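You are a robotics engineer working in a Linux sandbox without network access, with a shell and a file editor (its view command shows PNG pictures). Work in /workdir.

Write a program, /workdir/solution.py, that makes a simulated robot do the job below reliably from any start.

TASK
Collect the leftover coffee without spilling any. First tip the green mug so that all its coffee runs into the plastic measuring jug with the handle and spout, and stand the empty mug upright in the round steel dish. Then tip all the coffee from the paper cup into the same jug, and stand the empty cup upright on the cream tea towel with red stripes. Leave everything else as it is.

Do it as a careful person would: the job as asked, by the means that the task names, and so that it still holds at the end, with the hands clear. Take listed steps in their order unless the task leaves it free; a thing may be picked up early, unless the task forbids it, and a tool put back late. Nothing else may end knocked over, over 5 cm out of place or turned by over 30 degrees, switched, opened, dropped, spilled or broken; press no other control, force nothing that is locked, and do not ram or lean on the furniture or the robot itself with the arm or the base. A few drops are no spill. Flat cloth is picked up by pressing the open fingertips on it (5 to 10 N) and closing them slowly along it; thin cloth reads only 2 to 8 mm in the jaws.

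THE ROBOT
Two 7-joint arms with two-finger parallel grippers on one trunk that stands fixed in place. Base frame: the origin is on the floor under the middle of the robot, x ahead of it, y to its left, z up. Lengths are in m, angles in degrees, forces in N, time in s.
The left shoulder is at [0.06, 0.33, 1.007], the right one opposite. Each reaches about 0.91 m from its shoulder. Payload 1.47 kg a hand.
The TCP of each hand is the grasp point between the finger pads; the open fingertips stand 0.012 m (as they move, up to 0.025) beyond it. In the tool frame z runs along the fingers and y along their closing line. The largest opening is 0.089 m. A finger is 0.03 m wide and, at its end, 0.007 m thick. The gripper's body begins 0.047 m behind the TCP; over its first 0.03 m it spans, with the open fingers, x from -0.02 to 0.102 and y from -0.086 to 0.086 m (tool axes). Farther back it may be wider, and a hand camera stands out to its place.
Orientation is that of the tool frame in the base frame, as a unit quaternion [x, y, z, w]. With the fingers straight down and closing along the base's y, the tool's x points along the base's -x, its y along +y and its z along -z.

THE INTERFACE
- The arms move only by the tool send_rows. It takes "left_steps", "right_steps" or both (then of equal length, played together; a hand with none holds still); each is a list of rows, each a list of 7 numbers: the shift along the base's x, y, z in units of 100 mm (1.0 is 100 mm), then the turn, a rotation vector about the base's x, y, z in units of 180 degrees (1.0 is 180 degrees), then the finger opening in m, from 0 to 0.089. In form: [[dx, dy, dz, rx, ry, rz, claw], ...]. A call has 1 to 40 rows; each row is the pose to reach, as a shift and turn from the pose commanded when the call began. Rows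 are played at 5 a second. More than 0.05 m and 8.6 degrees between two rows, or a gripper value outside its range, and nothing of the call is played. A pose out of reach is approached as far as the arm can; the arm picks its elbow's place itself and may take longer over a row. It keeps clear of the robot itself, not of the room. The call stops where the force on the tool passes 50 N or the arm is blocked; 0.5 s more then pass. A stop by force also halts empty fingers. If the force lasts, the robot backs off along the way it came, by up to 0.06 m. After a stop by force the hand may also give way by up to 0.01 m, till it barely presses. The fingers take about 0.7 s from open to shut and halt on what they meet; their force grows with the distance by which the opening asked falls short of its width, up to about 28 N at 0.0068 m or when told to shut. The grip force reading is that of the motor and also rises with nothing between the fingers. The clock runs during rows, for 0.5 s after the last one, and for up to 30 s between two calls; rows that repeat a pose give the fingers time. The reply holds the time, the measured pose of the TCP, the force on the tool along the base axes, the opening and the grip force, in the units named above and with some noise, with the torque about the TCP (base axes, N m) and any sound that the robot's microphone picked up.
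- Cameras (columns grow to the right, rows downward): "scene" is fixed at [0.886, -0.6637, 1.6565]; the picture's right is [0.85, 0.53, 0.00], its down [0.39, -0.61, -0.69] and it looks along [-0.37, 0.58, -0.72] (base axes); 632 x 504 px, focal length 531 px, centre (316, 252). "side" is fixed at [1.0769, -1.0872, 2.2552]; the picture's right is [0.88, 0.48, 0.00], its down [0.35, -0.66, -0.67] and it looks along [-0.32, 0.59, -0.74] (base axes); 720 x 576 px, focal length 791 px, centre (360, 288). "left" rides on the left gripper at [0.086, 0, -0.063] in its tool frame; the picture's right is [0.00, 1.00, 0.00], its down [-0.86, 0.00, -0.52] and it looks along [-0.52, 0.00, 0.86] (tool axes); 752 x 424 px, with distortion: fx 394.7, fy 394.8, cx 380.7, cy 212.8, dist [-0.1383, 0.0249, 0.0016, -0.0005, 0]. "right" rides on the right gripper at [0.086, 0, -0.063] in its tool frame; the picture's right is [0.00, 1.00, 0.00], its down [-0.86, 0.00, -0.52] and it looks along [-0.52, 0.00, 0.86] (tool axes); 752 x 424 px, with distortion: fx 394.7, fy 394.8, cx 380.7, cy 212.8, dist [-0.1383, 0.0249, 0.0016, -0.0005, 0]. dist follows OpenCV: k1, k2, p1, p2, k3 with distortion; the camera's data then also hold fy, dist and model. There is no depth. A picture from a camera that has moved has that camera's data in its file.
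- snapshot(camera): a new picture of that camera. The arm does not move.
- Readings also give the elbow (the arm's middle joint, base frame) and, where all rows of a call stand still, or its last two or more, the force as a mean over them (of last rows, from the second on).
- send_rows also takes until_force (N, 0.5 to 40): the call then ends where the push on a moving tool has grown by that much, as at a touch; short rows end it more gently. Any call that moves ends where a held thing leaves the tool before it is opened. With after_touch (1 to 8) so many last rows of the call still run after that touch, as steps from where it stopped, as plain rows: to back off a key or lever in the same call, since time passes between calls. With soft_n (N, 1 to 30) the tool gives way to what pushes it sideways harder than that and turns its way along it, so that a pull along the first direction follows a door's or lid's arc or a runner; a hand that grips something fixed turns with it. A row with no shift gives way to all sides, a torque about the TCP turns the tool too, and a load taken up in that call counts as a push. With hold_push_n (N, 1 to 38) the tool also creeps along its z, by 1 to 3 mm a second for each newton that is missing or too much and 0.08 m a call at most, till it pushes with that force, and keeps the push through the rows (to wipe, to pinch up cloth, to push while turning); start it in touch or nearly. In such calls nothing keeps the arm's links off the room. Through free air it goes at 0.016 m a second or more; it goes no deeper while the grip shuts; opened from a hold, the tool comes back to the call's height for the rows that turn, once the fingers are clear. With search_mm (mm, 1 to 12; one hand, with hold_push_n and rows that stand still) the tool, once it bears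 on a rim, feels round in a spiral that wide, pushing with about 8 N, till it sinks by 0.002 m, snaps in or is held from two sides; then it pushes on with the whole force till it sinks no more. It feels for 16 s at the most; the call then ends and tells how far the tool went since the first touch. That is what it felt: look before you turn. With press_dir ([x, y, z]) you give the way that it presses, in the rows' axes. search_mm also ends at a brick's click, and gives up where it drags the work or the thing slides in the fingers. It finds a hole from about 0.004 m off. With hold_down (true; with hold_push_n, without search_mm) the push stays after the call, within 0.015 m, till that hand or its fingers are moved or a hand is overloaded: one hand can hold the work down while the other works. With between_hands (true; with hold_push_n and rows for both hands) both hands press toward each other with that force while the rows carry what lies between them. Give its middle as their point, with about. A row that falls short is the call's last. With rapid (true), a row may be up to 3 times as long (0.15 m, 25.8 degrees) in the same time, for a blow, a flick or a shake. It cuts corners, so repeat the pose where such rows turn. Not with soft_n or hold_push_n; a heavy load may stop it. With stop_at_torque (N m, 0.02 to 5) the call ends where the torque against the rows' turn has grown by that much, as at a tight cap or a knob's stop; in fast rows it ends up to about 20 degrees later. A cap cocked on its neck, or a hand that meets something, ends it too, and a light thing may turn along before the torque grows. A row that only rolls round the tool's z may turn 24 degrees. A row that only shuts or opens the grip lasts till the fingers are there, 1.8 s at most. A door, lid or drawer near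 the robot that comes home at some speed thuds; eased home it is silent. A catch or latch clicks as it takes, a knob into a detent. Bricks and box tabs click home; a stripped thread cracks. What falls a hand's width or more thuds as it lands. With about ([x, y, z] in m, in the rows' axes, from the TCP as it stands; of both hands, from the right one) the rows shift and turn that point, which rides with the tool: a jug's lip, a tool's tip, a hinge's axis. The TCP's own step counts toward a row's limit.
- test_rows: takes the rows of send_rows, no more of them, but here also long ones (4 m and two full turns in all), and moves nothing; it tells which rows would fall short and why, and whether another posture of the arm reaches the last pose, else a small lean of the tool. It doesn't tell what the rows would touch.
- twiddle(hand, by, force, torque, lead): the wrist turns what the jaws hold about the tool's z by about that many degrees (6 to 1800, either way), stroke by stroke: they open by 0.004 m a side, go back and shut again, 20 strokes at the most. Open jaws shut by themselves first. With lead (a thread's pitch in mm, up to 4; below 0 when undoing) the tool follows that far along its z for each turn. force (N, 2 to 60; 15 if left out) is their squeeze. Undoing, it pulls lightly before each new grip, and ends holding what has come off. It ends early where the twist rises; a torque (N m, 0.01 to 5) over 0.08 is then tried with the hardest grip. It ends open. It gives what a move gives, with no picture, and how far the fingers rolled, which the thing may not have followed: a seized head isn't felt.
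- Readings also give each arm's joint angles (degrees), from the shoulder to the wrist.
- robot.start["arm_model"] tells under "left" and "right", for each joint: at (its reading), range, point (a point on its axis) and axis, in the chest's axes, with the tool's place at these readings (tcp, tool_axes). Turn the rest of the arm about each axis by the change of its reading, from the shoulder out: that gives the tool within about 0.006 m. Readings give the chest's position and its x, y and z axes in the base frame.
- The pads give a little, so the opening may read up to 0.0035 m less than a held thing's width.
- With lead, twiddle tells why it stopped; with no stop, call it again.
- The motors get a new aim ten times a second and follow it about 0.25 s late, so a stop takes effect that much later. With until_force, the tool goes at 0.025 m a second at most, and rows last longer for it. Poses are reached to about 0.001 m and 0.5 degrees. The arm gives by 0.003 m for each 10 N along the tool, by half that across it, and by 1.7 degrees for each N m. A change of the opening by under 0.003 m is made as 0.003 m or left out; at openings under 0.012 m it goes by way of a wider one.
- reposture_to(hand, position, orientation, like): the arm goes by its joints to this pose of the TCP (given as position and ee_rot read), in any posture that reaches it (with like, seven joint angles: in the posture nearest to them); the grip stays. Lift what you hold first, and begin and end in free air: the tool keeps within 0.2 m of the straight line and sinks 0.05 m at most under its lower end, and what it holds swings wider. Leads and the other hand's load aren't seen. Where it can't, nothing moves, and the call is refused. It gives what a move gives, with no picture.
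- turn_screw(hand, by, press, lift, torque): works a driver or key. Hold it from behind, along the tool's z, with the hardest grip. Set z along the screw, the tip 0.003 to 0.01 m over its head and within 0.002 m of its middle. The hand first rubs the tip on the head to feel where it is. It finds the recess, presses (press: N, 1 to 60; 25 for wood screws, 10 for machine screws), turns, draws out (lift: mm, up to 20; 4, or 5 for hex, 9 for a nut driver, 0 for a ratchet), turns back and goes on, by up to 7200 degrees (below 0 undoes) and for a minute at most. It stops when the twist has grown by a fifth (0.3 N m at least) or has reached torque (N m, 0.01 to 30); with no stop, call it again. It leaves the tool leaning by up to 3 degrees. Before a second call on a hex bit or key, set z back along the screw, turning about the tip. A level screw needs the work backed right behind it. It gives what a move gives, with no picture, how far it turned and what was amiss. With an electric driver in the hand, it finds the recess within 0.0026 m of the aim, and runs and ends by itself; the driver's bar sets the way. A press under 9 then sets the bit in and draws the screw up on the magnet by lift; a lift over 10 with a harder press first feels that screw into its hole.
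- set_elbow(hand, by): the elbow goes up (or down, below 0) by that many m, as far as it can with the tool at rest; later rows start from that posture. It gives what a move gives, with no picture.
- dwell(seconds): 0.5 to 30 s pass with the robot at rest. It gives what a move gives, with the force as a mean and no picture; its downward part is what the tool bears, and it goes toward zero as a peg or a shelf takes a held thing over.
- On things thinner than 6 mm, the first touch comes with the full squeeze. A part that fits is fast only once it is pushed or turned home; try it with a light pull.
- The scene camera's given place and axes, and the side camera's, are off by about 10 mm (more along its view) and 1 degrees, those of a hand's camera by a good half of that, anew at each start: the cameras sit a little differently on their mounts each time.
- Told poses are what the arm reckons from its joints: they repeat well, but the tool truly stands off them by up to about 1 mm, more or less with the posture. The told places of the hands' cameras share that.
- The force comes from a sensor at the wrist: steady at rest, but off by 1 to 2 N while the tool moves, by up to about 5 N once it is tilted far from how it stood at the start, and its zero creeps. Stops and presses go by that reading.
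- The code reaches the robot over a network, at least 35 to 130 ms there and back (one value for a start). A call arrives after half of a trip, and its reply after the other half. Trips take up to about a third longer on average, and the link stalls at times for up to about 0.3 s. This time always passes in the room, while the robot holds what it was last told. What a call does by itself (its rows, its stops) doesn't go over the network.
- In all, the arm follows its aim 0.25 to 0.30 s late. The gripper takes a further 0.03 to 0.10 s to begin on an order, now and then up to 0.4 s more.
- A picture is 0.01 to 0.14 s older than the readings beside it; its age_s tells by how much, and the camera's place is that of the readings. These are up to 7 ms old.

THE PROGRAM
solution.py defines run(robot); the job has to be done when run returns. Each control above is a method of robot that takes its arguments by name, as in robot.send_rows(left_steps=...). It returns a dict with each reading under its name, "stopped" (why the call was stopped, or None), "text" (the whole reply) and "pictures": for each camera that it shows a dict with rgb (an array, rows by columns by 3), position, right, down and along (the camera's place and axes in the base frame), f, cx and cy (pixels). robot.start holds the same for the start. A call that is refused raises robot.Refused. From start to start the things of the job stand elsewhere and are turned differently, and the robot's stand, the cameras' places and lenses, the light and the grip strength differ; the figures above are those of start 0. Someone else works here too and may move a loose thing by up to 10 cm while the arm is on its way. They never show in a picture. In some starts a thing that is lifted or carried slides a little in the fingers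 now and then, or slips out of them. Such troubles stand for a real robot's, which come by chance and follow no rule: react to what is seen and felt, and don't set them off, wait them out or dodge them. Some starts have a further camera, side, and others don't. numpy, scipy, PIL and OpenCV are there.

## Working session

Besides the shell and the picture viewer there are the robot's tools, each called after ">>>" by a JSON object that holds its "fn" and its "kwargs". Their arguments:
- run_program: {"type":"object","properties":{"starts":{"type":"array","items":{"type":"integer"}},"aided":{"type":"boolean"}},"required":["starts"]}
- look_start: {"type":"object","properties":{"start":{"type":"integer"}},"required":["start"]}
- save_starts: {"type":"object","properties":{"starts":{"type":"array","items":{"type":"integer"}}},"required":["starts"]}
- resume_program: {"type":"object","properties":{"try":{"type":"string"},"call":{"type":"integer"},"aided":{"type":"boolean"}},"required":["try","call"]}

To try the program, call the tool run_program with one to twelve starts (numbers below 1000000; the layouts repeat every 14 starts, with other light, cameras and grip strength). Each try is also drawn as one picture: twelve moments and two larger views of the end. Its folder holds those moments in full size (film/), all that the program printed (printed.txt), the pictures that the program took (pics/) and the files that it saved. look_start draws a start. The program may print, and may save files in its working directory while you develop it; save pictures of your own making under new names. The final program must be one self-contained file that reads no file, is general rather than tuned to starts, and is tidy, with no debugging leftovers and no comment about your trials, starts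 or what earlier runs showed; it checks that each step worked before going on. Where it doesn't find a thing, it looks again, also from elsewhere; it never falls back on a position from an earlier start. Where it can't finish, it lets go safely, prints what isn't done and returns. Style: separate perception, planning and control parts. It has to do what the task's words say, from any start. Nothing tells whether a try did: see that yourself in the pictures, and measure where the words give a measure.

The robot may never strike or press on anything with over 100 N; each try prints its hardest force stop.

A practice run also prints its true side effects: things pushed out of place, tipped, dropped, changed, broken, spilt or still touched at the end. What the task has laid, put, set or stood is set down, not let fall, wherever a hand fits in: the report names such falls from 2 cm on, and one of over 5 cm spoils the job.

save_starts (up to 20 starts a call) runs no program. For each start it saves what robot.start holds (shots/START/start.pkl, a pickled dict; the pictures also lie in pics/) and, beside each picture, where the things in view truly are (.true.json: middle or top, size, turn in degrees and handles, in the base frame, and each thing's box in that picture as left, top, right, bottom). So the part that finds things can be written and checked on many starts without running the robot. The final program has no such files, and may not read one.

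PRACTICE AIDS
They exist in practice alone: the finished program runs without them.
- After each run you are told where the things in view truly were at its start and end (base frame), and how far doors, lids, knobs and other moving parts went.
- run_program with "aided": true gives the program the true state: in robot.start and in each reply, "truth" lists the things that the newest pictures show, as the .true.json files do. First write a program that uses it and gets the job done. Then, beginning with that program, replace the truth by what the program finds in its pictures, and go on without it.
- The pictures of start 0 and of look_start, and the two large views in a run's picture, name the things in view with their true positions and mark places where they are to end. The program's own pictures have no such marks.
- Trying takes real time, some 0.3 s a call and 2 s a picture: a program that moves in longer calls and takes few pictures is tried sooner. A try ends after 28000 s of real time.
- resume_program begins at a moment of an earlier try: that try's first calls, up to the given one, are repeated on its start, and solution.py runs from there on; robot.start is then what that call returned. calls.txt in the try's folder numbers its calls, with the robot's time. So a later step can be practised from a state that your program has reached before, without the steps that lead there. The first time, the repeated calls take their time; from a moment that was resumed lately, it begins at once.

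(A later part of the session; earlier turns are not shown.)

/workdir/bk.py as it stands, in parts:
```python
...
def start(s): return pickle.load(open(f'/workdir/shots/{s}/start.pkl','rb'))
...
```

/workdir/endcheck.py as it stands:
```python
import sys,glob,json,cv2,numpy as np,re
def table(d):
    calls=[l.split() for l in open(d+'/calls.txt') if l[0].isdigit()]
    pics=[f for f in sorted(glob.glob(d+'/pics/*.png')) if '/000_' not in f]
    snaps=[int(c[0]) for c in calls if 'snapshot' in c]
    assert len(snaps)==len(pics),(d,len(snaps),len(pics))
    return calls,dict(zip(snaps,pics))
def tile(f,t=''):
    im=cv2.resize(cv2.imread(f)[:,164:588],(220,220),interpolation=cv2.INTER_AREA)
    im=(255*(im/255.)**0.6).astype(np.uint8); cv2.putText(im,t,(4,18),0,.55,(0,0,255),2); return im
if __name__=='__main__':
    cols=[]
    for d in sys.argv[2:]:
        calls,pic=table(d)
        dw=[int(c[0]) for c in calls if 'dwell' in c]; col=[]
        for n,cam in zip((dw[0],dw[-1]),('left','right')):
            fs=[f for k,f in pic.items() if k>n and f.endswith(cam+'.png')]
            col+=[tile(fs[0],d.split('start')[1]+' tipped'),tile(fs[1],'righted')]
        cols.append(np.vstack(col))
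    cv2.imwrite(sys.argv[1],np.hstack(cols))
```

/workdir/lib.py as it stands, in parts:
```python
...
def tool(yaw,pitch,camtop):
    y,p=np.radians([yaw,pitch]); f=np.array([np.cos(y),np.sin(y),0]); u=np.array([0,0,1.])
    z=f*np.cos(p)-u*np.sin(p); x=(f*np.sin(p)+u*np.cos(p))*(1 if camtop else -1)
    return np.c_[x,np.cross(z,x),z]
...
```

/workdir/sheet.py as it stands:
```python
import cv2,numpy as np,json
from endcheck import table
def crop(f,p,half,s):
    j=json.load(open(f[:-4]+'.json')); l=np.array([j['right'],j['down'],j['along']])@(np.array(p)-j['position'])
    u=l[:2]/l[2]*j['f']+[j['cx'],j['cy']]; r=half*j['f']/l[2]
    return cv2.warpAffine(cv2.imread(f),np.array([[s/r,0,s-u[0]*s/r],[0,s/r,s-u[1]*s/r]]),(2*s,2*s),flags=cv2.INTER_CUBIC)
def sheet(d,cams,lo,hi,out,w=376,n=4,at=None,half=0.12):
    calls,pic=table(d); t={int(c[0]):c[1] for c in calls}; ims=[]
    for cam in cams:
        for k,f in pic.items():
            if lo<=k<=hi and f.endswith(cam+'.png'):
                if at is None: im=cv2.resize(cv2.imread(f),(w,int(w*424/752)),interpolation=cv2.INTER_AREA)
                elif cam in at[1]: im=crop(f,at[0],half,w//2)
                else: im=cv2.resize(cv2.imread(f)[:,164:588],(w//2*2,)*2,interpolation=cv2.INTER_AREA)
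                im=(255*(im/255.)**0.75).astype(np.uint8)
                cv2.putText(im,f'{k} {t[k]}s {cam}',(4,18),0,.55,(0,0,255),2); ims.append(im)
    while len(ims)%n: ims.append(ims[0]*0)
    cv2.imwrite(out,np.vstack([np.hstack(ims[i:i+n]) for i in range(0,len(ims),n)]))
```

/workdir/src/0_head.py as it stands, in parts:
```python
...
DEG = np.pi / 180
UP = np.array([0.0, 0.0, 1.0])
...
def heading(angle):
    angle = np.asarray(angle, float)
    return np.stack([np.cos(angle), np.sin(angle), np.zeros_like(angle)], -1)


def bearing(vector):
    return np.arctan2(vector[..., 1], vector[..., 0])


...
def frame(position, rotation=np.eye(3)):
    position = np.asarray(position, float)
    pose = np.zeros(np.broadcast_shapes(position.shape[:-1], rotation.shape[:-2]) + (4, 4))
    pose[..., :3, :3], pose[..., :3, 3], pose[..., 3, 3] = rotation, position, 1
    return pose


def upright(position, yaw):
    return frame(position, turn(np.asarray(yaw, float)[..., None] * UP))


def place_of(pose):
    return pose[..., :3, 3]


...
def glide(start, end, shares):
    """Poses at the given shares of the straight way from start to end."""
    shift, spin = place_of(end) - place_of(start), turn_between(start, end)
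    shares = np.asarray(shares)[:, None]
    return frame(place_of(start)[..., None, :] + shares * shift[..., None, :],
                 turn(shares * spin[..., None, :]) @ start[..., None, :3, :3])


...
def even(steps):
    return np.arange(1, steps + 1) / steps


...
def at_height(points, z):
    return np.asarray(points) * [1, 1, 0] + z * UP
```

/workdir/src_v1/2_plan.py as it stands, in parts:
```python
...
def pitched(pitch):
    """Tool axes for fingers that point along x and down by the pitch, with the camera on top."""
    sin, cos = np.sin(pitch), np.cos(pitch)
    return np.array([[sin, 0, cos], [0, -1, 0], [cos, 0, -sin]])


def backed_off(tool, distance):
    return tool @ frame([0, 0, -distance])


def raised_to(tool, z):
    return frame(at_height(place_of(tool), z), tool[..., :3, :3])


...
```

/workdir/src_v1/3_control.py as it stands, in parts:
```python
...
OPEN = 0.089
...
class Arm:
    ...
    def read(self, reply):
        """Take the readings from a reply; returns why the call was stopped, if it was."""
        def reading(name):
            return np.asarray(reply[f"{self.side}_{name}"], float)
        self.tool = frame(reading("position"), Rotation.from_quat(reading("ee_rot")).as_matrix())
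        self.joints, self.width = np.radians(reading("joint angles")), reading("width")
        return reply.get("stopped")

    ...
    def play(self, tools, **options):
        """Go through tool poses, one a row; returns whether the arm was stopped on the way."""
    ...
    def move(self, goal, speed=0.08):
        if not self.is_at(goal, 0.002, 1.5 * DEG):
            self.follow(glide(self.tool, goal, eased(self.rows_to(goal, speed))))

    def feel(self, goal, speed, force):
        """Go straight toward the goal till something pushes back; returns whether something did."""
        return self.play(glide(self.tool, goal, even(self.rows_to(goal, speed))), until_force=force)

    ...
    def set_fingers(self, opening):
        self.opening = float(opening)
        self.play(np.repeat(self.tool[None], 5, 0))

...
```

>>> {"fn": "run_program", "kwargs": {"starts": [70000,70004,70005,70006,70007,70008,70010]}}

```text
start 70000: the program ran to its end; ended at 245 s after 176 calls; force stops 0; side effects: none; picture: runs/016_start70000/film.png
truly, at the start (base frame, m): mug middle [0.533, 0.232, 0.807], turned 171.0 degrees; measuring jug middle [0.559, 0.024, 0.832], turned 2.0 degrees; parts dish top [0.545, 0.42, 0.774], turned 2.0 degrees; paper cup middle [0.534, -0.407, 0.816], turned 73.0 degrees; striped linen tea towel middle [0.891, 0.1, 0.761], its own corners [[0.681, 0.405, 0.761], [0.684, -0.195, 0.761], [1.106, -0.199, 0.761], [1.104, 0.401, 0.762]], 100% lying open
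truly, at the end (base frame, m): mug middle [0.537, 0.408, 0.821], turned -129.0 degrees; measuring jug middle [0.559, 0.024, 0.832], turned 2.0 degrees; parts dish top [0.545, 0.42, 0.774], turned 2.0 degrees; paper cup middle [0.815, 0.04, 0.817], turned 58.0 degrees; striped linen tea towel middle [0.891, 0.1, 0.761], its own corners [[0.681, 0.405, 0.761], [0.684, -0.195, 0.761], [1.106, -0.199, 0.761], [1.104, 0.401, 0.762]], 100% lying open; steel parts dish middle [0.545, 0.42, 0.781], turned 2.0 degrees; steel carabiner middle [0.719, -0.279, 0.767], turned -82.0 degrees; carabiner gate middle [0.706, -0.28, 0.767], turned to -0.0 degrees (shut 0.0, open 32.0); white slider pen middle [0.79, -0.296, 0.769], turned -92.0 degrees; orange slider pen middle [0.763, -0.302, 0.769], turned -86.0 degrees; blue slider pen middle [0.816, -0.3, 0.769], turned -87.0 degrees; tare key middle [0.726, 0.466, 0.777], slid to -0.0 (shut 0.0, open 0.002); capsule cap middle [0.72, -0.347, 0.802], turned -90.0 degrees; felt tray middle [0.765, -0.332, 0.768], turned -90.0 degrees; pill capsule middle [0.72, -0.347, 0.782], turned -90.0 degrees; turntable platter middle [0.948, -0.318, 0.792], turned to -0.0 degrees (shut 0.0, open 360.0)
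truly, parts that move: tare key slides from 0 (shut) to 2 (open) mm: -0 at the start, -0 to -0 on the way, -0 at the end; scale power key slides from 0 (shut) to 2 (open) mm: -0 at the start, -0 to -0 on the way, -0 at the end; fob light button slides from 0 (shut) to 2 (open) mm: -0 at the start, -0 to -0 on the way, -0 at the end; carabiner gate turns from 0 (shut) to 32 (open) degrees: -0 at the start, -0 to -0 on the way, -0 at the end; orange pen thumb slider slides from 0 (shut) to 8 (open) mm: 0 at the start, 0 to 0 on the way, 0 at the end; white pen thumb slider slides from 0 (shut) to 8 (open) mm: 0 at the start, 0 to 0 on the way, 0 at the end; blue pen thumb slider slides from 0 (shut) to 8 (open) mm: 0 at the start, 0 to 0 on the way, 0 at the end; show case lid turns from 0 (shut) to 100 (open) degrees: -0 at the start, -0 to -0 on the way, -0 at the end
Done.

start 70004: the program ran to its end; ended at 245 s after 175 calls; force stops 0; side effects: none; picture: runs/016_start70004/film.png
truly, at the start (base frame, m): mug middle [0.479, 0.18, 0.807], turned 20.0 degrees; measuring jug middle [0.472, -0.034, 0.832], turned 99.0 degrees; parts dish top [0.471, 0.445, 0.774], turned 128.0 degrees; paper cup middle [0.521, -0.398, 0.816], turned 179.0 degrees; striped linen tea towel middle [0.841, 0.1, 0.761], its own corners [[0.631, 0.405, 0.761], [0.634, -0.195, 0.761], [1.056, -0.199, 0.761], [1.054, 0.401, 0.762]], 100% lying open
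truly, at the end (base frame, m): mug middle [0.468, 0.456, 0.821], turned 107.0 degrees; measuring jug middle [0.472, -0.034, 0.832], turned 99.0 degrees; parts dish top [0.471, 0.445, 0.774], turned 128.0 degrees; paper cup middle [0.834, 0.041, 0.817], turned 163.0 degrees; striped linen tea towel middle [0.841, 0.1, 0.761], its own corners [[0.631, 0.405, 0.761], [0.634, -0.195, 0.761], [1.056, -0.199, 0.761], [1.054, 0.401, 0.762]], 100% lying open; steel parts dish middle [0.471, 0.445, 0.781], turned 128.0 degrees; white slider pen middle [0.74, -0.296, 0.769], turned -92.0 degrees; blue slider pen middle [0.766, -0.3, 0.769], turned -87.0 degrees; white pen thumb slider middle [0.74, -0.306, 0.776], slid to 0.0 (shut 0.0, open 0.008); orange slider pen middle [0.713, -0.302, 0.769], turned -86.0 degrees; steel carabiner middle [0.669, -0.279, 0.767], turned -82.0 degrees; turntable key middle [0.816, -0.318, 0.777], slid to -0.0 (shut 0.0, open 0.002); carabiner gate middle [0.656, -0.28, 0.767], turned to -0.0 degrees (shut 0.0, open 32.0); turntable platter middle [0.898, -0.318, 0.792], turned to -0.0 degrees (shut 0.0, open 360.0); display turntable middle [0.887, -0.318, 0.774], turned -90.0 degrees; capsule cap middle [0.67, -0.347, 0.802], turned -90.0 degrees
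truly, parts that move: tare key slides from 0 (shut) to 2 (open) mm: -0 at the start, -0 to -0 on the way, -0 at the end; scale power key slides from 0 (shut) to 2 (open) mm: -0 at the start, -0 to -0 on the way, -0 at the end; gauge zero key slides from 0 (shut) to 2 (open) mm: -0 at the start, -0 to -0 on the way, -0 at the end; fob light button slides from 0 (shut) to 2 (open) mm: -0 at the start, -0 to -0 on the way, -0 at the end; carabiner gate turns from 0 (shut) to 32 (open) degrees: -0 at the start, -0 to -0 on the way, -0 at the end; orange pen thumb slider slides from 0 (shut) to 8 (open) mm: 0 at the start, 0 to 0 on the way, 0 at the end; white pen thumb slider slides from 0 (shut) to 8 (open) mm: 0 at the start, 0 to 0 on the way, 0 at the end; show case lid turns from 0 (shut) to 100 (open) degrees: -0 at the start, -0 to -0 on the way, -0 at the end
Done.

start 70005: the program ran to its end; ended at 244 s after 181 calls; force stops 0; side effects: none; picture: runs/016_start70005/film.png
truly, at the start (base frame, m): mug middle [0.451, 0.189, 0.807], turned 166.0 degrees; measuring jug middle [0.467, 0.033, 0.832], turned -90.0 degrees; parts dish top [0.493, 0.461, 0.774], turned -82.0 degrees; paper cup middle [0.523, -0.428, 0.816], turned 100.0 degrees; striped linen tea towel middle [0.841, 0.05, 0.761], its own corners [[0.631, 0.355, 0.761], [0.634, -0.245, 0.761], [1.056, -0.249, 0.761], [1.054, 0.351, 0.762]], 100% lying open
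truly, at the end (base frame, m): mug middle [0.482, 0.456, 0.821], turned -155.0 degrees; measuring jug middle [0.467, 0.033, 0.832], turned -90.0 degrees; parts dish top [0.493, 0.461, 0.774], turned -82.0 degrees; paper cup middle [0.832, 0.052, 0.817], turned 86.0 degrees; striped linen tea towel middle [0.841, 0.05, 0.761], its own corners [[0.631, 0.355, 0.761], [0.634, -0.245, 0.761], [1.056, -0.249, 0.761], [1.054, 0.351, 0.762]], 100% lying open; steel parts dish middle [0.493, 0.461, 0.781], turned -82.0 degrees; tare key middle [0.676, 0.416, 0.777], slid to -0.0 (shut 0.0, open 0.002); scale power key middle [0.68, 0.484, 0.777], slid to -0.0 (shut 0.0, open 0.002); pocket scale middle [0.722, 0.448, 0.769], turned -93.0 degrees; white slider pen middle [0.74, -0.346, 0.769], turned -92.0 degrees; blue slider pen middle [0.766, -0.35, 0.769], turned -87.0 degrees; show case lid middle [1.127, -0.02, 0.79], turned to -0.0 degrees (shut 0.0, open 100.0); steel carabiner middle [0.669, -0.329, 0.767], turned -82.0 degrees; white pen thumb slider middle [0.74, -0.356, 0.776], slid to 0.0 (shut 0.0, open 0.008); orange slider pen middle [0.713, -0.352, 0.769], turned -86.0 degrees; carabiner gate middle [0.656, -0.33, 0.767], turned to -0.0 degrees (shut 0.0, open 32.0)
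truly, parts that move: tare key slides from 0 (shut) to 2 (open) mm: -0 at the start, -0 to -0 on the way, -0 at the end; scale power key slides from 0 (shut) to 2 (open) mm: -0 at the start, -0 to -0 on the way, -0 at the end; gauge zero key slides from 0 (shut) to 2 (open) mm: -0 at the start, -0 to -0 on the way, -0 at the end; gauge power key slides from 0 (shut) to 2 (open) mm: -0 at the start, -0 to -0 on the way, -0 at the end; fob light button slides from 0 (shut) to 2 (open) mm: -0 at the start, -0 to -0 on the way, -0 at the end; carabiner gate turns from 0 (shut) to 32 (open) degrees: -0 at the start, -0 to -0 on the way, -0 at the end; orange pen thumb slider slides from 0 (shut) to 8 (open) mm: 0 at the start, 0 to 0 on the way, 0 at the end; white pen thumb slider slides from 0 (shut) to 8 (open) mm: 0 at the start, 0 to 0 on the way, 0 at the end
Done.

start 70006: the program ran to its end; ended at 241 s after 176 calls; force stops 0; side effects: none; picture: runs/016_start70006/film.png
truly, at the start (base frame, m): mug middle [0.537, 0.269, 0.807], turned 121.0 degrees; measuring jug middle [0.511, -0.112, 0.832], turned 130.0 degrees; parts dish top [0.527, 0.542, 0.774], turned 1.0 degrees; paper cup middle [0.497, -0.428, 0.816], turned -92.0 degrees; striped linen tea towel middle [0.841, 0.05, 0.761], its own corners [[0.631, 0.355, 0.761], [0.634, -0.245, 0.761], [1.056, -0.249, 0.761], [1.054, 0.351, 0.762]], 100% lying open
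truly, at the end (base frame, m): mug middle [0.519, 0.549, 0.821], turned 148.0 degrees; measuring jug middle [0.511, -0.112, 0.832], turned 130.0 degrees; parts dish top [0.527, 0.542, 0.774], turned 1.0 degrees; paper cup middle [0.715, -0.01, 0.817], turned -91.0 degrees; striped linen tea towel middle [0.841, 0.05, 0.761], its own corners [[0.631, 0.355, 0.761], [0.634, -0.245, 0.761], [1.056, -0.249, 0.761], [1.054, 0.351, 0.762]], 100% lying open; steel carabiner middle [0.669, -0.329, 0.767], turned -82.0 degrees; carabiner gate middle [0.656, -0.33, 0.767], turned to -0.0 degrees (shut 0.0, open 32.0); white slider pen middle [0.74, -0.346, 0.769], turned -92.0 degrees; orange slider pen middle [0.713, -0.352, 0.769], turned -86.0 degrees; blue slider pen middle [0.766, -0.35, 0.769], turned -87.0 degrees; capsule cap middle [0.67, -0.397, 0.802], turned -90.0 degrees; turntable key middle [0.816, -0.368, 0.777], slid to -0.0 (shut 0.0, open 0.002); felt tray middle [0.715, -0.382, 0.768], turned -90.0 degrees; pill capsule middle [0.67, -0.397, 0.782], turned -90.0 degrees; turntable platter middle [0.898, -0.368, 0.792], turned to -0.0 degrees (shut 0.0, open 360.0); tare key middle [0.676, 0.416, 0.777], slid to -0.0 (shut 0.0, open 0.002)
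truly, parts that move: tare key slides from 0 (shut) to 2 (open) mm: -0 at the start, -0 to -0 on the way, -0 at the end; scale power key slides from 0 (shut) to 2 (open) mm: -0 at the start, -0 to -0 on the way, -0 at the end; gauge zero key slides from 0 (shut) to 2 (open) mm: -0 at the start, -0 to -0 on the way, -0 at the end; gauge power key slides from 0 (shut) to 2 (open) mm: -0 at the start, -0 to -0 on the way, -0 at the end; fob light button slides from 0 (shut) to 2 (open) mm: -0 at the start, -0 to -0 on the way, -0 at the end; carabiner gate turns from 0 (shut) to 32 (open) degrees: -0 at the start, -0 to -0 on the way, -0 at the end; orange pen thumb slider slides from 0 (shut) to 8 (open) mm: 0 at the start, 0 to 0 on the way, 0 at the end; white pen thumb slider slides from 0 (shut) to 8 (open) mm: 0 at the start, 0 to 0 on the way, 0 at the end
Done.

start 70007: the program ran to its end; ended at 252 s after 181 calls; force stops 0; side effects: none; picture: runs/016_start70007/film.png
truly, at the start (base frame, m): mug middle [0.383, 0.119, 0.807], turned 99.0 degrees; measuring jug middle [0.442, -0.144, 0.832], turned 3.0 degrees; parts dish top [0.429, 0.527, 0.774], turned 138.0 degrees; paper cup middle [0.497, -0.454, 0.816], turned 148.0 degrees; striped linen tea towel middle [0.791, 0.05, 0.761], its own corners [[0.581, 0.355, 0.761], [0.584, -0.245, 0.761], [1.006, -0.249, 0.761], [1.004, 0.351, 0.762]], 100% lying open
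truly, at the end (base frame, m): mug middle [0.422, 0.532, 0.821], turned 130.0 degrees; measuring jug middle [0.442, -0.144, 0.832], turned 3.0 degrees; parts dish top [0.429, 0.527, 0.774], turned 138.0 degrees; paper cup middle [0.716, 0.054, 0.817], turned 168.0 degrees; striped linen tea towel middle [0.791, 0.05, 0.761], its own corners [[0.581, 0.355, 0.761], [0.584, -0.245, 0.761], [1.006, -0.249, 0.761], [1.004, 0.351, 0.762]], 100% lying open; white slider pen middle [0.69, -0.346, 0.769], turned -92.0 degrees; blue slider pen middle [0.716, -0.35, 0.769], turned -87.0 degrees; steel carabiner middle [0.619, -0.329, 0.767], turned -82.0 degrees; carabiner gate middle [0.606, -0.33, 0.767], turned to -0.0 degrees (shut 0.0, open 32.0); orange slider pen middle [0.663, -0.352, 0.769], turned -86.0 degrees; turntable key middle [0.766, -0.368, 0.777], slid to -0.0 (shut 0.0, open 0.002); turntable platter middle [0.848, -0.368, 0.792], turned to -0.0 degrees (shut 0.0, open 360.0); show case lid middle [1.077, -0.02, 0.79], turned to -0.0 degrees (shut 0.0, open 100.0); torch button middle [1.031, -0.265, 0.827], slid to -0.0 (shut 0.0, open 0.002); display turntable middle [0.837, -0.368, 0.774], turned -90.0 degrees; capsule cap middle [0.62, -0.397, 0.802], turned -90.0 degrees
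truly, parts that move: tare key slides from 0 (shut) to 2 (open) mm: -0 at the start, -0 to -0 on the way, -0 at the end; scale power key slides from 0 (shut) to 2 (open) mm: -0 at the start, -0 to -0 on the way, -0 at the end; gauge zero key slides from 0 (shut) to 2 (open) mm: -0 at the start, -0 to -0 on the way, -0 at the end; gauge power key slides from 0 (shut) to 2 (open) mm: -0 at the start, -0 to -0 on the way, -0 at the end; contact arm turns from 0 (shut) to 78 (open) degrees: -0 at the start, -0 to -0 on the way, -0 at the end; lifting lever turns from 0 (shut) to 38 (open) degrees: -0 at the start, -0 to -0 on the way, -0 at the end; fob light button slides from 0 (shut) to 2 (open) mm: -0 at the start, -0 to -0 on the way, -0 at the end; carabiner gate turns from 0 (shut) to 32 (open) degrees: -0 at the start, -0 to -0 on the way, -0 at the end
Done.

start 70008: the program ran to its end; ended at 104 s after 70 calls; force stops 0; side effects: mug tipped; spilled 38 ml or g; spilled 38 ml, and the words allow no drop; something was spilt; picture: runs/016_start70008/film.png
truly, at the start (base frame, m): mug middle [0.492, 0.195, 0.807], turned -128.0 degrees; measuring jug middle [0.446, -0.056, 0.832], turned -124.0 degrees; parts dish top [0.512, 0.465, 0.774], turned 26.0 degrees; paper cup middle [0.425, -0.356, 0.816], turned -28.0 degrees; striped linen tea towel middle [0.841, 0.05, 0.761], its own corners [[0.631, 0.355, 0.761], [0.634, -0.245, 0.761], [1.056, -0.249, 0.761], [1.054, 0.351, 0.762]], 100% lying open
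truly, at the end (base frame, m): mug middle [0.593, 0.144, 0.791], turned -98.0 degrees; measuring jug middle [0.446, -0.056, 0.832], turned -124.0 degrees; parts dish top [0.512, 0.465, 0.774], turned 26.0 degrees; paper cup middle [0.425, -0.356, 0.816], turned -28.0 degrees; striped linen tea towel middle [0.841, 0.05, 0.761], its own corners [[0.631, 0.355, 0.761], [0.634, -0.245, 0.761], [1.056, -0.249, 0.761], [1.054, 0.351, 0.762]], 100% lying open; capsule cap middle [0.67, -0.397, 0.802], turned -90.0 degrees; pill capsule middle [0.67, -0.397, 0.782], turned -90.0 degrees; steel carabiner middle [0.669, -0.329, 0.767], turned -82.0 degrees; yellow fob light middle [0.667, -0.439, 0.768], turned -29.0 degrees; orange slider pen middle [0.713, -0.352, 0.769], turned -86.0 degrees; felt tray middle [0.715, -0.382, 0.768], turned -90.0 degrees; white slider pen middle [0.74, -0.346, 0.769], turned -92.0 degrees; steel parts dish middle [0.512, 0.465, 0.781], turned 26.0 degrees; brass whistle middle [0.74, -0.45, 0.769], turned -6.0 degrees; blue slider pen middle [0.766, -0.35, 0.769], turned -87.0 degrees
truly, parts that move: tare key slides from 0 (shut) to 2 (open) mm: -0 at the start, -0 to -0 on the way, -0 at the end; scale power key slides from 0 (shut) to 2 (open) mm: -0 at the start, -0 to -0 on the way, -0 at the end; gauge zero key slides from 0 (shut) to 2 (open) mm: -0 at the start, -0 to -0 on the way, -0 at the end; gauge power key slides from 0 (shut) to 2 (open) mm: -0 at the start, -0 to -0 on the way, -0 at the end; fob light button slides from 0 (shut) to 2 (open) mm: -0 at the start, -0 to -0 on the way, -0 at the end; carabiner gate turns from 0 (shut) to 32 (open) degrees: -0 at the start, -0 to -0 on the way, -0 at the end; orange pen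 thumb slider slides from 0 (shut) to 8 (open) mm: 0 at the start, 0 to 0 on the way, 0 at the end; blue pen thumb slider slides from 0 (shut) to 8 (open) mm: 0 at the start, 0 to 0 on the way, 0 at the end
Trying again: the green mug slipped in the fingers.
Stopped: cannot see the green mug standing.
Not done: empty the green mug into the jug; empty the paper cup into the jug; stand the green mug in the dish; stand the paper cup on the towel.

start 70010: the program ran to its end; ended at 251 s after 178 calls; force stops 0; side effects: none; picture: runs/016_start70010/film.png
truly, at the start (base frame, m): mug middle [0.51, 0.17, 0.807], turned -133.0 degrees; measuring jug middle [0.524, -0.114, 0.832], turned -82.0 degrees; parts dish top [0.505, 0.509, 0.774], turned 108.0 degrees; paper cup middle [0.421, -0.359, 0.816], turned 53.0 degrees; striped linen tea towel middle [0.841, 0.05, 0.761], its own corners [[0.631, 0.355, 0.761], [0.634, -0.245, 0.761], [1.056, -0.249, 0.761], [1.054, 0.351, 0.762]], 100% lying open
truly, at the end (base frame, m): mug middle [0.506, 0.496, 0.821], turned -87.0 degrees; measuring jug middle [0.524, -0.114, 0.832], turned -82.0 degrees; parts dish top [0.505, 0.509, 0.774], turned 108.0 degrees; paper cup middle [0.71, -0.013, 0.817], turned 41.0 degrees; striped linen tea towel middle [0.841, 0.05, 0.761], its own corners [[0.631, 0.355, 0.761], [0.634, -0.245, 0.761], [1.056, -0.249, 0.761], [1.054, 0.351, 0.762]], 100% lying open; steel carabiner middle [0.669, -0.329, 0.767], turned -82.0 degrees; carabiner gate middle [0.656, -0.33, 0.767], turned to -0.0 degrees (shut 0.0, open 32.0); white slider pen middle [0.74, -0.346, 0.769], turned -92.0 degrees; orange slider pen middle [0.713, -0.352, 0.769], turned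 -86.0 degrees; white pen thumb slider middle [0.74, -0.356, 0.776], slid to 0.0 (shut 0.0, open 0.008); blue slider pen middle [0.766, -0.35, 0.769], turned -87.0 degrees; orange pen thumb slider middle [0.714, -0.362, 0.776], slid to 0.0 (shut 0.0, open 0.008); blue pen thumb slider middle [0.766, -0.36, 0.776], slid to 0.0 (shut 0.0, open 0.008); capsule cap middle [0.67, -0.397, 0.802], turned -90.0 degrees; turntable key middle [0.816, -0.368, 0.777], slid to -0.0 (shut 0.0, open 0.002); felt tray middle [0.715, -0.382, 0.768], turned -90.0 degrees
truly, parts that move: tare key slides from 0 (shut) to 2 (open) mm: -0 at the start, -0 to -0 on the way, -0 at the end; scale power key slides from 0 (shut) to 2 (open) mm: -0 at the start, -0 to -0 on the way, -0 at the end; gauge zero key slides from 0 (shut) to 2 (open) mm: -0 at the start, -0 to -0 on the way, -0 at the end; gauge power key slides from 0 (shut) to 2 (open) mm: -0 at the start, -0 to -0 on the way, -0 at the end; fob light button slides from 0 (shut) to 2 (open) mm: -0 at the start, -0 to -0 on the way, -0 at the end; carabiner gate turns from 0 (shut) to 32 (open) degrees: -0 at the start, -0 to -0 on the way, -0 at the end; orange pen thumb slider slides from 0 (shut) to 8 (open) mm: 0 at the start, 0 to 0 on the way, 0 at the end; white pen thumb slider slides from 0 (shut) to 8 (open) mm: 0 at the start, 0 to 0 on the way, 0 at the end
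Done.
```

```bash
cd /workdir && cp solution.py good_v2.py && awk '$4!="snapshot"' runs/016_start70008/calls.txt && python3 -c "
from sheet import *
sheet('runs/016_start70008',['scene','side','right','left'],19,52,'v/fail.png',w=220,n=7,at=([0.52,0.18,0.86],('scene','side','right')),half=0.17)"
```

```text
1 5.8 s reposture_to
2 9.0 s reposture_to
7 11.4 s reposture_to
8 14.0 s reposture_to
17 48.5 s reposture_to
18 55.5 s reposture_to
23 63.2 s send_rows
28 67.9 s send_rows
33 70.8 s send_rows
34 72.8 s send_rows
39 76.8 s send_rows
40 78.4 s dwell
45 81.7 s send_rows
46 84.3 s send_rows
51 91.3 s reposture_to
56 95.6 s reposture_to
61 99.8 s reposture_to
66 103.3 s reposture_to
```

View /workdir/runs/016_start70008/film.png

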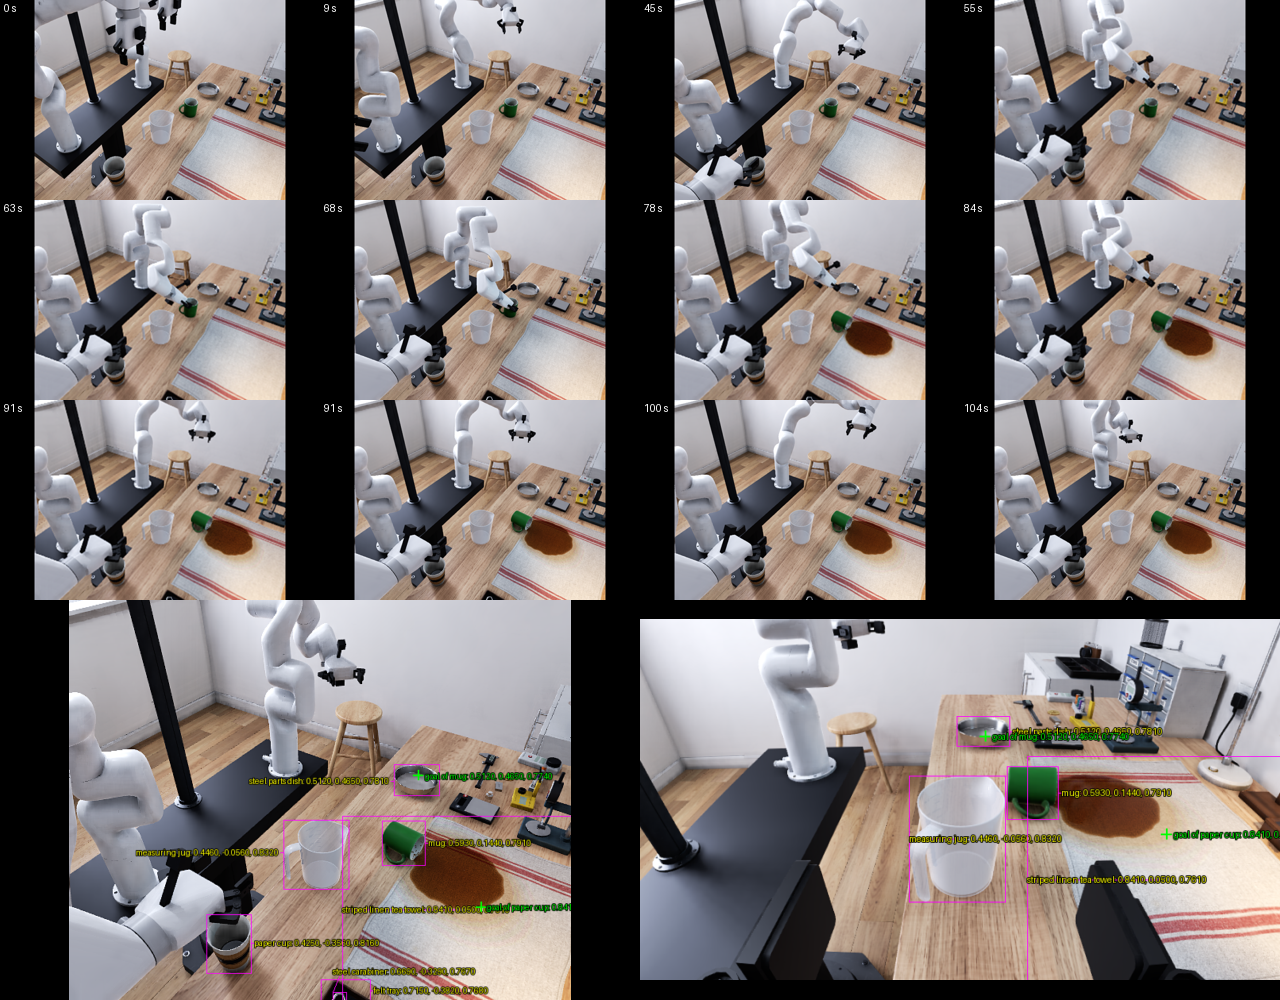

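View /workdir/v/fail.png

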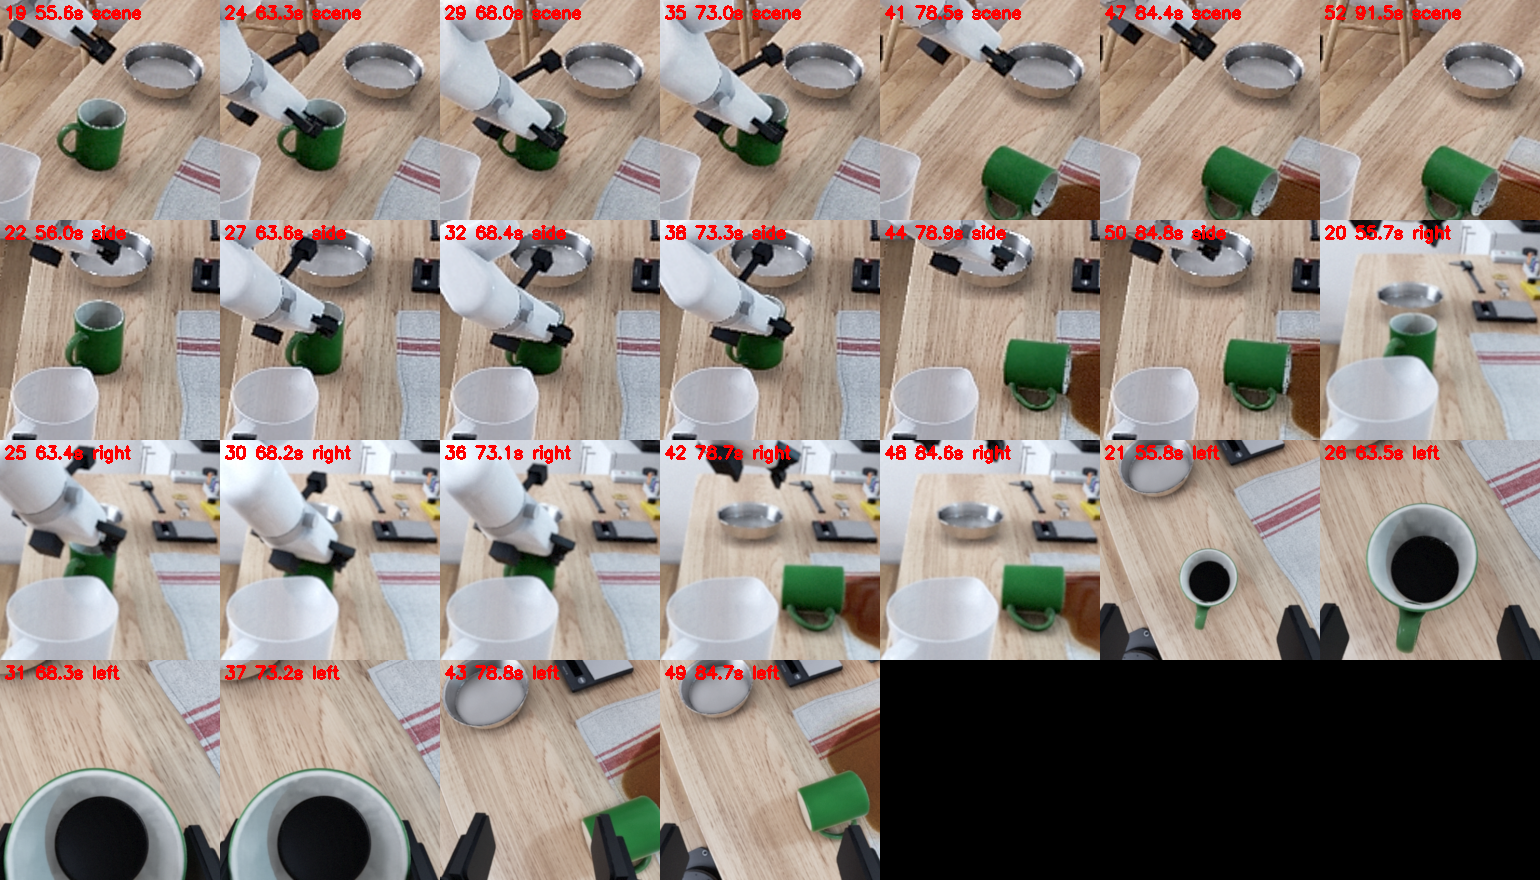

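```bash
cd /workdir && cat > solution.py <<'E'
def run(robot):
    for k,v in robot.start.items():
        if k not in ('pictures','arm_model','truth'): print(k,v)
E
python3 - <<'E'
import json,numpy as np
from endcheck import table
import good_v2 as S
calls,pic=table('runs/016_start70008')
for k,f in pic.items():
    if 29<k<45 and f.endswith('left.png'):
        j=json.load(open(f[:-4]+'.json')); cam=S.frame(j['position'],np.array([j['right'],j['down'],j['along']]).T)
        t=cam@np.linalg.inv(S.CAMERA_IN_TOOL); print(k,t[:3,3].round(4),t[:3,2].round(3))
E
```

```text
31 [0.5028 0.2028 0.8361] [ 0.326  0.629 -0.705]
37 [0.5029 0.2036 0.8479] [ 0.321  0.629 -0.708]
43 [0.5027 0.2024 0.979 ] [ 0.321  0.629 -0.708]
```

>>> {"fn": "resume_program", "kwargs": {"try": "016_start70008", "call": 39, "aided": true}}

```text
start 70008: the program ran to its end; ended at 77 s after 0 calls; force stops 0; side effects: mug tipped; spilled 54 ml or g; spilled 54 ml, and the words allow no drop; something was spilt; picture: runs/017_start70008/film.png
truly, at the start (base frame, m): mug middle [0.492, 0.195, 0.807], turned -128.0 degrees; measuring jug middle [0.446, -0.056, 0.832], turned -124.0 degrees; parts dish top [0.512, 0.465, 0.774], turned 26.0 degrees; paper cup middle [0.425, -0.356, 0.816], turned -28.0 degrees; striped linen tea towel middle [0.841, 0.05, 0.761], its own corners [[0.631, 0.355, 0.761], [0.634, -0.245, 0.761], [1.056, -0.249, 0.761], [1.054, 0.351, 0.762]], 100% lying open
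truly, at the end (base frame, m): mug middle [0.594, 0.232, 0.813], turned -75.0 degrees; measuring jug middle [0.446, -0.056, 0.832], turned -124.0 degrees; parts dish top [0.512, 0.465, 0.774], turned 26.0 degrees; paper cup middle [0.425, -0.356, 0.816], turned -28.0 degrees; striped linen tea towel middle [0.841, 0.05, 0.761], its own corners [[0.631, 0.355, 0.761], [0.634, -0.245, 0.761], [1.056, -0.249, 0.761], [1.054, 0.351, 0.762]], 100% lying open; steel parts dish middle [0.512, 0.465, 0.781], turned 26.0 degrees; tare key middle [0.676, 0.416, 0.777], slid to -0.0 (shut 0.0, open 0.002); capsule cap middle [0.67, -0.397, 0.802], turned -90.0 degrees; pill capsule middle [0.67, -0.397, 0.782], turned -90.0 degrees; carabiner gate middle [0.656, -0.33, 0.767], turned to -0.0 degrees (shut 0.0, open 32.0); steel carabiner middle [0.669, -0.329, 0.767], turned -82.0 degrees; fob light button middle [0.676, -0.444, 0.773], slid to -0.0 (shut 0.0, open 0.002); yellow fob light middle [0.667, -0.439, 0.768], turned -29.0 degrees; scale power key middle [0.68, 0.484, 0.777], slid to -0.0 (shut 0.0, open 0.002); pocket scale middle [0.722, 0.448, 0.769], turned -93.0 degrees; orange slider pen middle [0.713, -0.352, 0.769], turned -86.0 degrees
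truly, parts that move: tare key slides from 0 (shut) to 2 (open) mm: -0 at the start, -0 to -0 on the way, -0 at the end; scale power key slides from 0 (shut) to 2 (open) mm: -0 at the start, -0 to -0 on the way, -0 at the end; gauge zero key slides from 0 (shut) to 2 (open) mm: -0 at the start, -0 to -0 on the way, -0 at the end; gauge power key slides from 0 (shut) to 2 (open) mm: -0 at the start, -0 to -0 on the way, -0 at the end; fob light button slides from 0 (shut) to 2 (open) mm: -0 at the start, -0 to -0 on the way, -0 at the end; carabiner gate turns from 0 (shut) to 32 (open) degrees: -0 at the start, -0 to -0 on the way, -0 at the end; orange pen thumb slider slides from 0 (shut) to 8 (open) mm: 0 at the start, 0 to 0 on the way, 0 at the end
stopped stopped in row 11 (left hand): the held thing left the tool; the commanded pose is now the measured one
text clock: 76.8
left_position: [0.503, 0.2034, 0.9789]
left_ee_rot: [0.788, 0.482, 0.327, -0.199]
left_force: [1.1, -0.1, 0.3]
left_wrist_torque: [0.07, 0.13, 0.14]
left_width: 0.06
left_gripper_force: 0.1
left_joint angles: [18.7, 1.5, 17.3, 121.0, -47.2, 73.4, 119.7]
left_elbow: [0.11, 0.297, 1.2991]
right_position: [0.4537, -0.3567, 1.0744]
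right_ee_rot: [0.515, 0.516, 0.482, -0.485]
right_force: [-0.5, 2.6, -0.1]
right_wrist_torque: [0.0, 0.06, -0.04]
right_width: 0.0888
right_gripper_force: 0.0
right_joint angles: [-39.6, 11.9, 1.3, 114.3, 61.7, 117.4, -134.3]
right_elbow: [0.1471, -0.3999, 1.283]
left joints allow a turn about the tool's z of: [290.0, -50.0]
chest position: [-0.0001, 0.0, 1.0071]
chest axes: [[1.0, 0.0, 0.0], [0.0, 1.0, 0.0], [0.0, 0.0, 1.0]]
stopped in row 11 (left hand): the held thing left the tool; the commanded pose is now the measured one
clock 76.8
left_position [0.503, 0.2034, 0.9789]
left_ee_rot [0.788, 0.482, 0.327, -0.199]
left_force [1.1, -0.1, 0.3]
left_wrist_torque [0.07, 0.13, 0.14]
left_width 0.06
left_gripper_force 0.1
left_joint angles [18.7, 1.5, 17.3, 121.0, -47.2, 73.4, 119.7]
left_elbow [0.11, 0.297, 1.2991]
right_position [0.4537, -0.3567, 1.0744]
right_ee_rot [0.515, 0.516, 0.482, -0.485]
right_force [-0.5, 2.6, -0.1]
right_wrist_torque [0.0, 0.06, -0.04]
right_width 0.0888
right_gripper_force 0.0
right_joint angles [-39.6, 11.9, 1.3, 114.3, 61.7, 117.4, -134.3]
right_elbow [0.1471, -0.3999, 1.283]
left joints allow a turn about the tool's z of [290.0, -50.0]
chest position [-0.0001, 0.0, 1.0071]
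chest axes [[1.0, 0.0, 0.0], [0.0, 1.0, 0.0], [0.0, 0.0, 1.0]]
stopped in row 11 (left hand) the held thing left the tool; the commanded pose is now the measured one
```

```bash
cd /workdir && cat > solution.py <<'E'
import numpy as np
def run(robot):
    def show(r):
        s=robot.snapshot(camera='scene'); m=[t for t in s['truth'] if t['name']=='mug']
        m=m[0] if m else None
        print(r['clock'],r['left_position'],'w',r['left_width'],r['left_gripper_force'],'F',r['left_force'],'T',r['left_wrist_torque'],
              m and ((np.array(m['centre'])-r['left_position'])*1000).round(0),m and m['tilt'],m and m['yaw'],r.get('stopped'))
        robot.snapshot(camera='left')
    show(robot.start)
    for k in range(13):
        r=robot.send_rows(left_steps=[[0,0,0.06,0,0,0,0.0605],[0,0,0.12,0,0,0,0.0605]]); show(r)
        if r['stopped']: break
E
```

```text
(no output)
```

>>> {"fn": "resume_program", "kwargs": {"try": "016_start70008", "call": 38, "aided": true}}

```text
start 70008: the program ran to its end; ended at 83 s after 23 calls; force stops 0; side effects: mug tipped; spilled 47 ml or g; spilled 47 ml, and the words allow no drop; something was spilt; picture: runs/018_start70008/film.png
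truly, at the start (base frame, m): mug middle [0.492, 0.195, 0.807], turned -128.0 degrees; measuring jug middle [0.446, -0.056, 0.832], turned -124.0 degrees; parts dish top [0.512, 0.465, 0.774], turned 26.0 degrees; paper cup middle [0.425, -0.356, 0.816], turned -28.0 degrees; striped linen tea towel middle [0.841, 0.05, 0.761], its own corners [[0.631, 0.355, 0.761], [0.634, -0.245, 0.761], [1.056, -0.249, 0.761], [1.054, 0.351, 0.762]], 100% lying open
truly, at the end (base frame, m): mug middle [0.61, 0.178, 0.794], turned -74.0 degrees; measuring jug middle [0.446, -0.056, 0.832], turned -124.0 degrees; parts dish top [0.512, 0.465, 0.774], turned 26.0 degrees; paper cup middle [0.425, -0.356, 0.816], turned -28.0 degrees; striped linen tea towel middle [0.841, 0.05, 0.761], its own corners [[0.631, 0.355, 0.761], [0.634, -0.245, 0.761], [1.056, -0.249, 0.761], [1.054, 0.351, 0.762]], 100% lying open; steel parts dish middle [0.512, 0.465, 0.781], turned 26.0 degrees; tare key middle [0.676, 0.416, 0.777], slid to -0.0 (shut 0.0, open 0.002); capsule cap middle [0.67, -0.397, 0.802], turned -90.0 degrees; pill capsule middle [0.67, -0.397, 0.782], turned -90.0 degrees; pocket scale middle [0.722, 0.448, 0.769], turned -93.0 degrees; steel carabiner middle [0.669, -0.329, 0.767], turned -82.0 degrees; yellow fob light middle [0.667, -0.439, 0.768], turned -29.0 degrees; orange slider pen middle [0.713, -0.352, 0.769], turned -86.0 degrees; felt tray middle [0.715, -0.382, 0.768], turned -90.0 degrees; white slider pen middle [0.74, -0.346, 0.769], turned -92.0 degrees; brass whistle middle [0.74, -0.45, 0.769], turned -6.0 degrees
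truly, parts that move: tare key slides from 0 (shut) to 2 (open) mm: -0 at the start, -0 to -0 on the way, -0 at the end; scale power key slides from 0 (shut) to 2 (open) mm: -0 at the start, -0 to -0 on the way, -0 at the end; gauge zero key slides from 0 (shut) to 2 (open) mm: -0 at the start, -0 to -0 on the way, -0 at the end; gauge power key slides from 0 (shut) to 2 (open) mm: -0 at the start, -0 to -0 on the way, -0 at the end; fob light button slides from 0 (shut) to 2 (open) mm: -0 at the start, -0 to -0 on the way, -0 at the end; carabiner gate turns from 0 (shut) to 32 (open) degrees: -0 at the start, -0 to -0 on the way, -0 at the end; orange pen thumb slider slides from 0 (shut) to 8 (open) mm: 0 at the start, 0 to 0 on the way, 0 at the end
73.3 [0.5028, 0.2041, 0.8463] w 0.0792 20.7 F [0.9, -0.5, -3.5] T [0.09, 0.1, 0.14] [ -9.  -9. -27.] 0 -129.0 None
74.7 [0.5026, 0.2032, 0.8588] w 0.0792 21.0 F [1.4, 0.0, -3.4] T [0.02, 0.16, 0.14] [-10.  -9. -28.] 0 -129.0 None
76.0 [0.503, 0.2043, 0.8708] w 0.0792 21.1 F [0.8, -0.2, -3.9] T [0.08, 0.08, 0.11] [ -9.  -9. -28.] 0 -129.0 None
77.2 [0.5026, 0.2042, 0.8825] w 0.0792 20.9 F [1.3, -0.1, -3.7] T [0.07, 0.13, 0.15] [ -9.  -9. -27.] 0 -129.0 None
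78.5 [0.5031, 0.2033, 0.8951] w 0.0792 21.1 F [1.1, -0.6, -3.3] T [0.08, 0.13, 0.15] [ -9.  -9. -28.] 0 -129.0 None
79.8 [0.5025, 0.2037, 0.9071] w 0.0792 21.2 F [1.1, -0.2, -3.5] T [0.04, 0.13, 0.14] [ -9.  -9. -28.] 0 -129.0 None
81.1 [0.5028, 0.2039, 0.9191] w 0.0792 21.2 F [1.1, 0.1, -3.2] T [-0.02, 0.15, 0.13] [ -9.  -9. -28.] 0 -129.0 None
82.6 [0.5032, 0.2033, 0.9313] w 0.06 0.1 F [1.1, -0.2, -0.1] T [0.09, 0.11, 0.13] [  99.    4. -124.] 89 -75.0 stopped in row 2 (left hand): the held thing left the tool; the commanded pose is now the measured one
```

```bash
cd /workdir && cat > exp_grip.py <<'E'

def run(robot):
    start=dict(robot.start)
    class A(Arm):
        def __init__(s): s.robot,s.side,s.opening,s.load=robot,'left',OPEN,None; s.read(start)
    arm=A()
    def mug():
        return [t for t in robot.snapshot(camera='scene')['truth'] if t['name']=='mug'][0]
    m=mug(); rim=at_height(np.array(m['centre'])-0.019*heading(m['yaw']*DEG),m['foot_top_z'][1])
    yaw=bearing(arm.tool[:3,2]); V=upright(rim,yaw)
    grasp=V@frame([-SHORT,0,-DEPTH],pitched(PITCH*DEG))
    arm.move(raised_to(backed_off(grasp,0.07),1.02)); arm.move(backed_off(grasp,0.07)); print(arm.feel(grasp,0.025,4),(place_of(arm.tool)-place_of(grasp))*1000)
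    arm.set_fingers(0.0605)
    def show():
        m=mug(); print('z %.3f w %.4f'%(arm.tool[2,3],arm.width),((np.array(m['centre'])-place_of(arm.tool))@V[:3,:3]*1000).round(0),m['tilt'],m['yaw']); robot.snapshot(camera='left')
    show()
    for k in range(14):
        st=arm.play(glide(arm.tool,frame(0.012*UP)@arm.tool,even(2))); show()
        if st: break
E
(cat good_v2.py; echo "PITCH,DEPTH,SHORT=90,0.038,0.0"; cat exp_grip.py) > solution.py
```

```text
(no output)
```

>>> {"fn": "resume_program", "kwargs": {"try": "016_start70008", "call": 22, "aided": true}}

```text
start 70008: the program ran to its end; ended at 79 s after 31 calls; force stops 0; side effects: spilled 6 ml or g; spilled 6 ml, and the words allow no drop; something was spilt; picture: runs/019_start70008/film.png
truly, at the start (base frame, m): mug middle [0.492, 0.195, 0.807], turned -128.0 degrees; measuring jug middle [0.446, -0.056, 0.832], turned -124.0 degrees; parts dish top [0.512, 0.465, 0.774], turned 26.0 degrees; paper cup middle [0.425, -0.356, 0.816], turned -28.0 degrees; striped linen tea towel middle [0.841, 0.05, 0.761], its own corners [[0.631, 0.355, 0.761], [0.634, -0.245, 0.761], [1.056, -0.249, 0.761], [1.054, 0.351, 0.762]], 100% lying open
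truly, at the end (base frame, m): mug middle [0.505, 0.204, 0.808], turned -125.0 degrees; measuring jug middle [0.446, -0.056, 0.832], turned -124.0 degrees; parts dish top [0.512, 0.465, 0.774], turned 26.0 degrees; paper cup middle [0.425, -0.356, 0.816], turned -28.0 degrees; striped linen tea towel middle [0.841, 0.05, 0.761], its own corners [[0.631, 0.355, 0.761], [0.634, -0.245, 0.761], [1.056, -0.249, 0.761], [1.054, 0.351, 0.762]], 100% lying open; steel parts dish middle [0.512, 0.465, 0.781], turned 26.0 degrees; capsule cap middle [0.67, -0.397, 0.802], turned -90.0 degrees; pocket scale middle [0.722, 0.448, 0.769], turned -93.0 degrees; pill capsule middle [0.67, -0.397, 0.782], turned -90.0 degrees; steel carabiner middle [0.669, -0.329, 0.767], turned -82.0 degrees; yellow fob light middle [0.667, -0.439, 0.768], turned -29.0 degrees; orange slider pen middle [0.713, -0.352, 0.769], turned -86.0 degrees; felt tray middle [0.715, -0.382, 0.768], turned -90.0 degrees; white slider pen middle [0.74, -0.346, 0.769], turned -92.0 degrees; brass whistle middle [0.74, -0.45, 0.769], turned -6.0 degrees; check weight middle [0.745, 0.54, 0.772], turned -90.0 degrees
truly, parts that move: tare key slides from 0 (shut) to 2 (open) mm: -0 at the start, -0 to -0 on the way, -0 at the end; scale power key slides from 0 (shut) to 2 (open) mm: -0 at the start, -0 to -0 on the way, -0 at the end; gauge zero key slides from 0 (shut) to 2 (open) mm: -0 at the start, -0 to -0 on the way, -0 at the end; gauge power key slides from 0 (shut) to 2 (open) mm: -0 at the start, -0 to -0 on the way, -0 at the end; fob light button slides from 0 (shut) to 2 (open) mm: -0 at the start, -0 to -0 on the way, -0 at the end; carabiner gate turns from 0 (shut) to 32 (open) degrees: -0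 at the start, -0 to -0 on the way, -0 at the end; orange pen thumb slider slides from 0 (shut) to 8 (open) mm: 0 at the start, 0 to 0 on the way, 0 at the end
False [0.00243197 0.12779568 0.        ]
z 0.818 w 0.0792 [-19.   4. -10.] 0 -128.0
z 0.829 w 0.0784 [-18.   3. -11.] 0 -128.0
z 0.841 w 0.0784 [-19.   4. -11.] 0 -128.0
z 0.853 w 0.0784 [-19.   3. -11.] 0 -128.0
z 0.865 w 0.0784 [-19.   3. -11.] 0 -128.0
z 0.877 w 0.0784 [-18.   4. -11.] 0 -128.0
z 0.888 w 0.0784 [-19.   3. -10.] 0 -128.0
z 0.901 w 0.0784 [-19.   3. -11.] 0 -128.0
z 0.913 w 0.0608 [  -6.   -6. -102.] 6 -126.0
```

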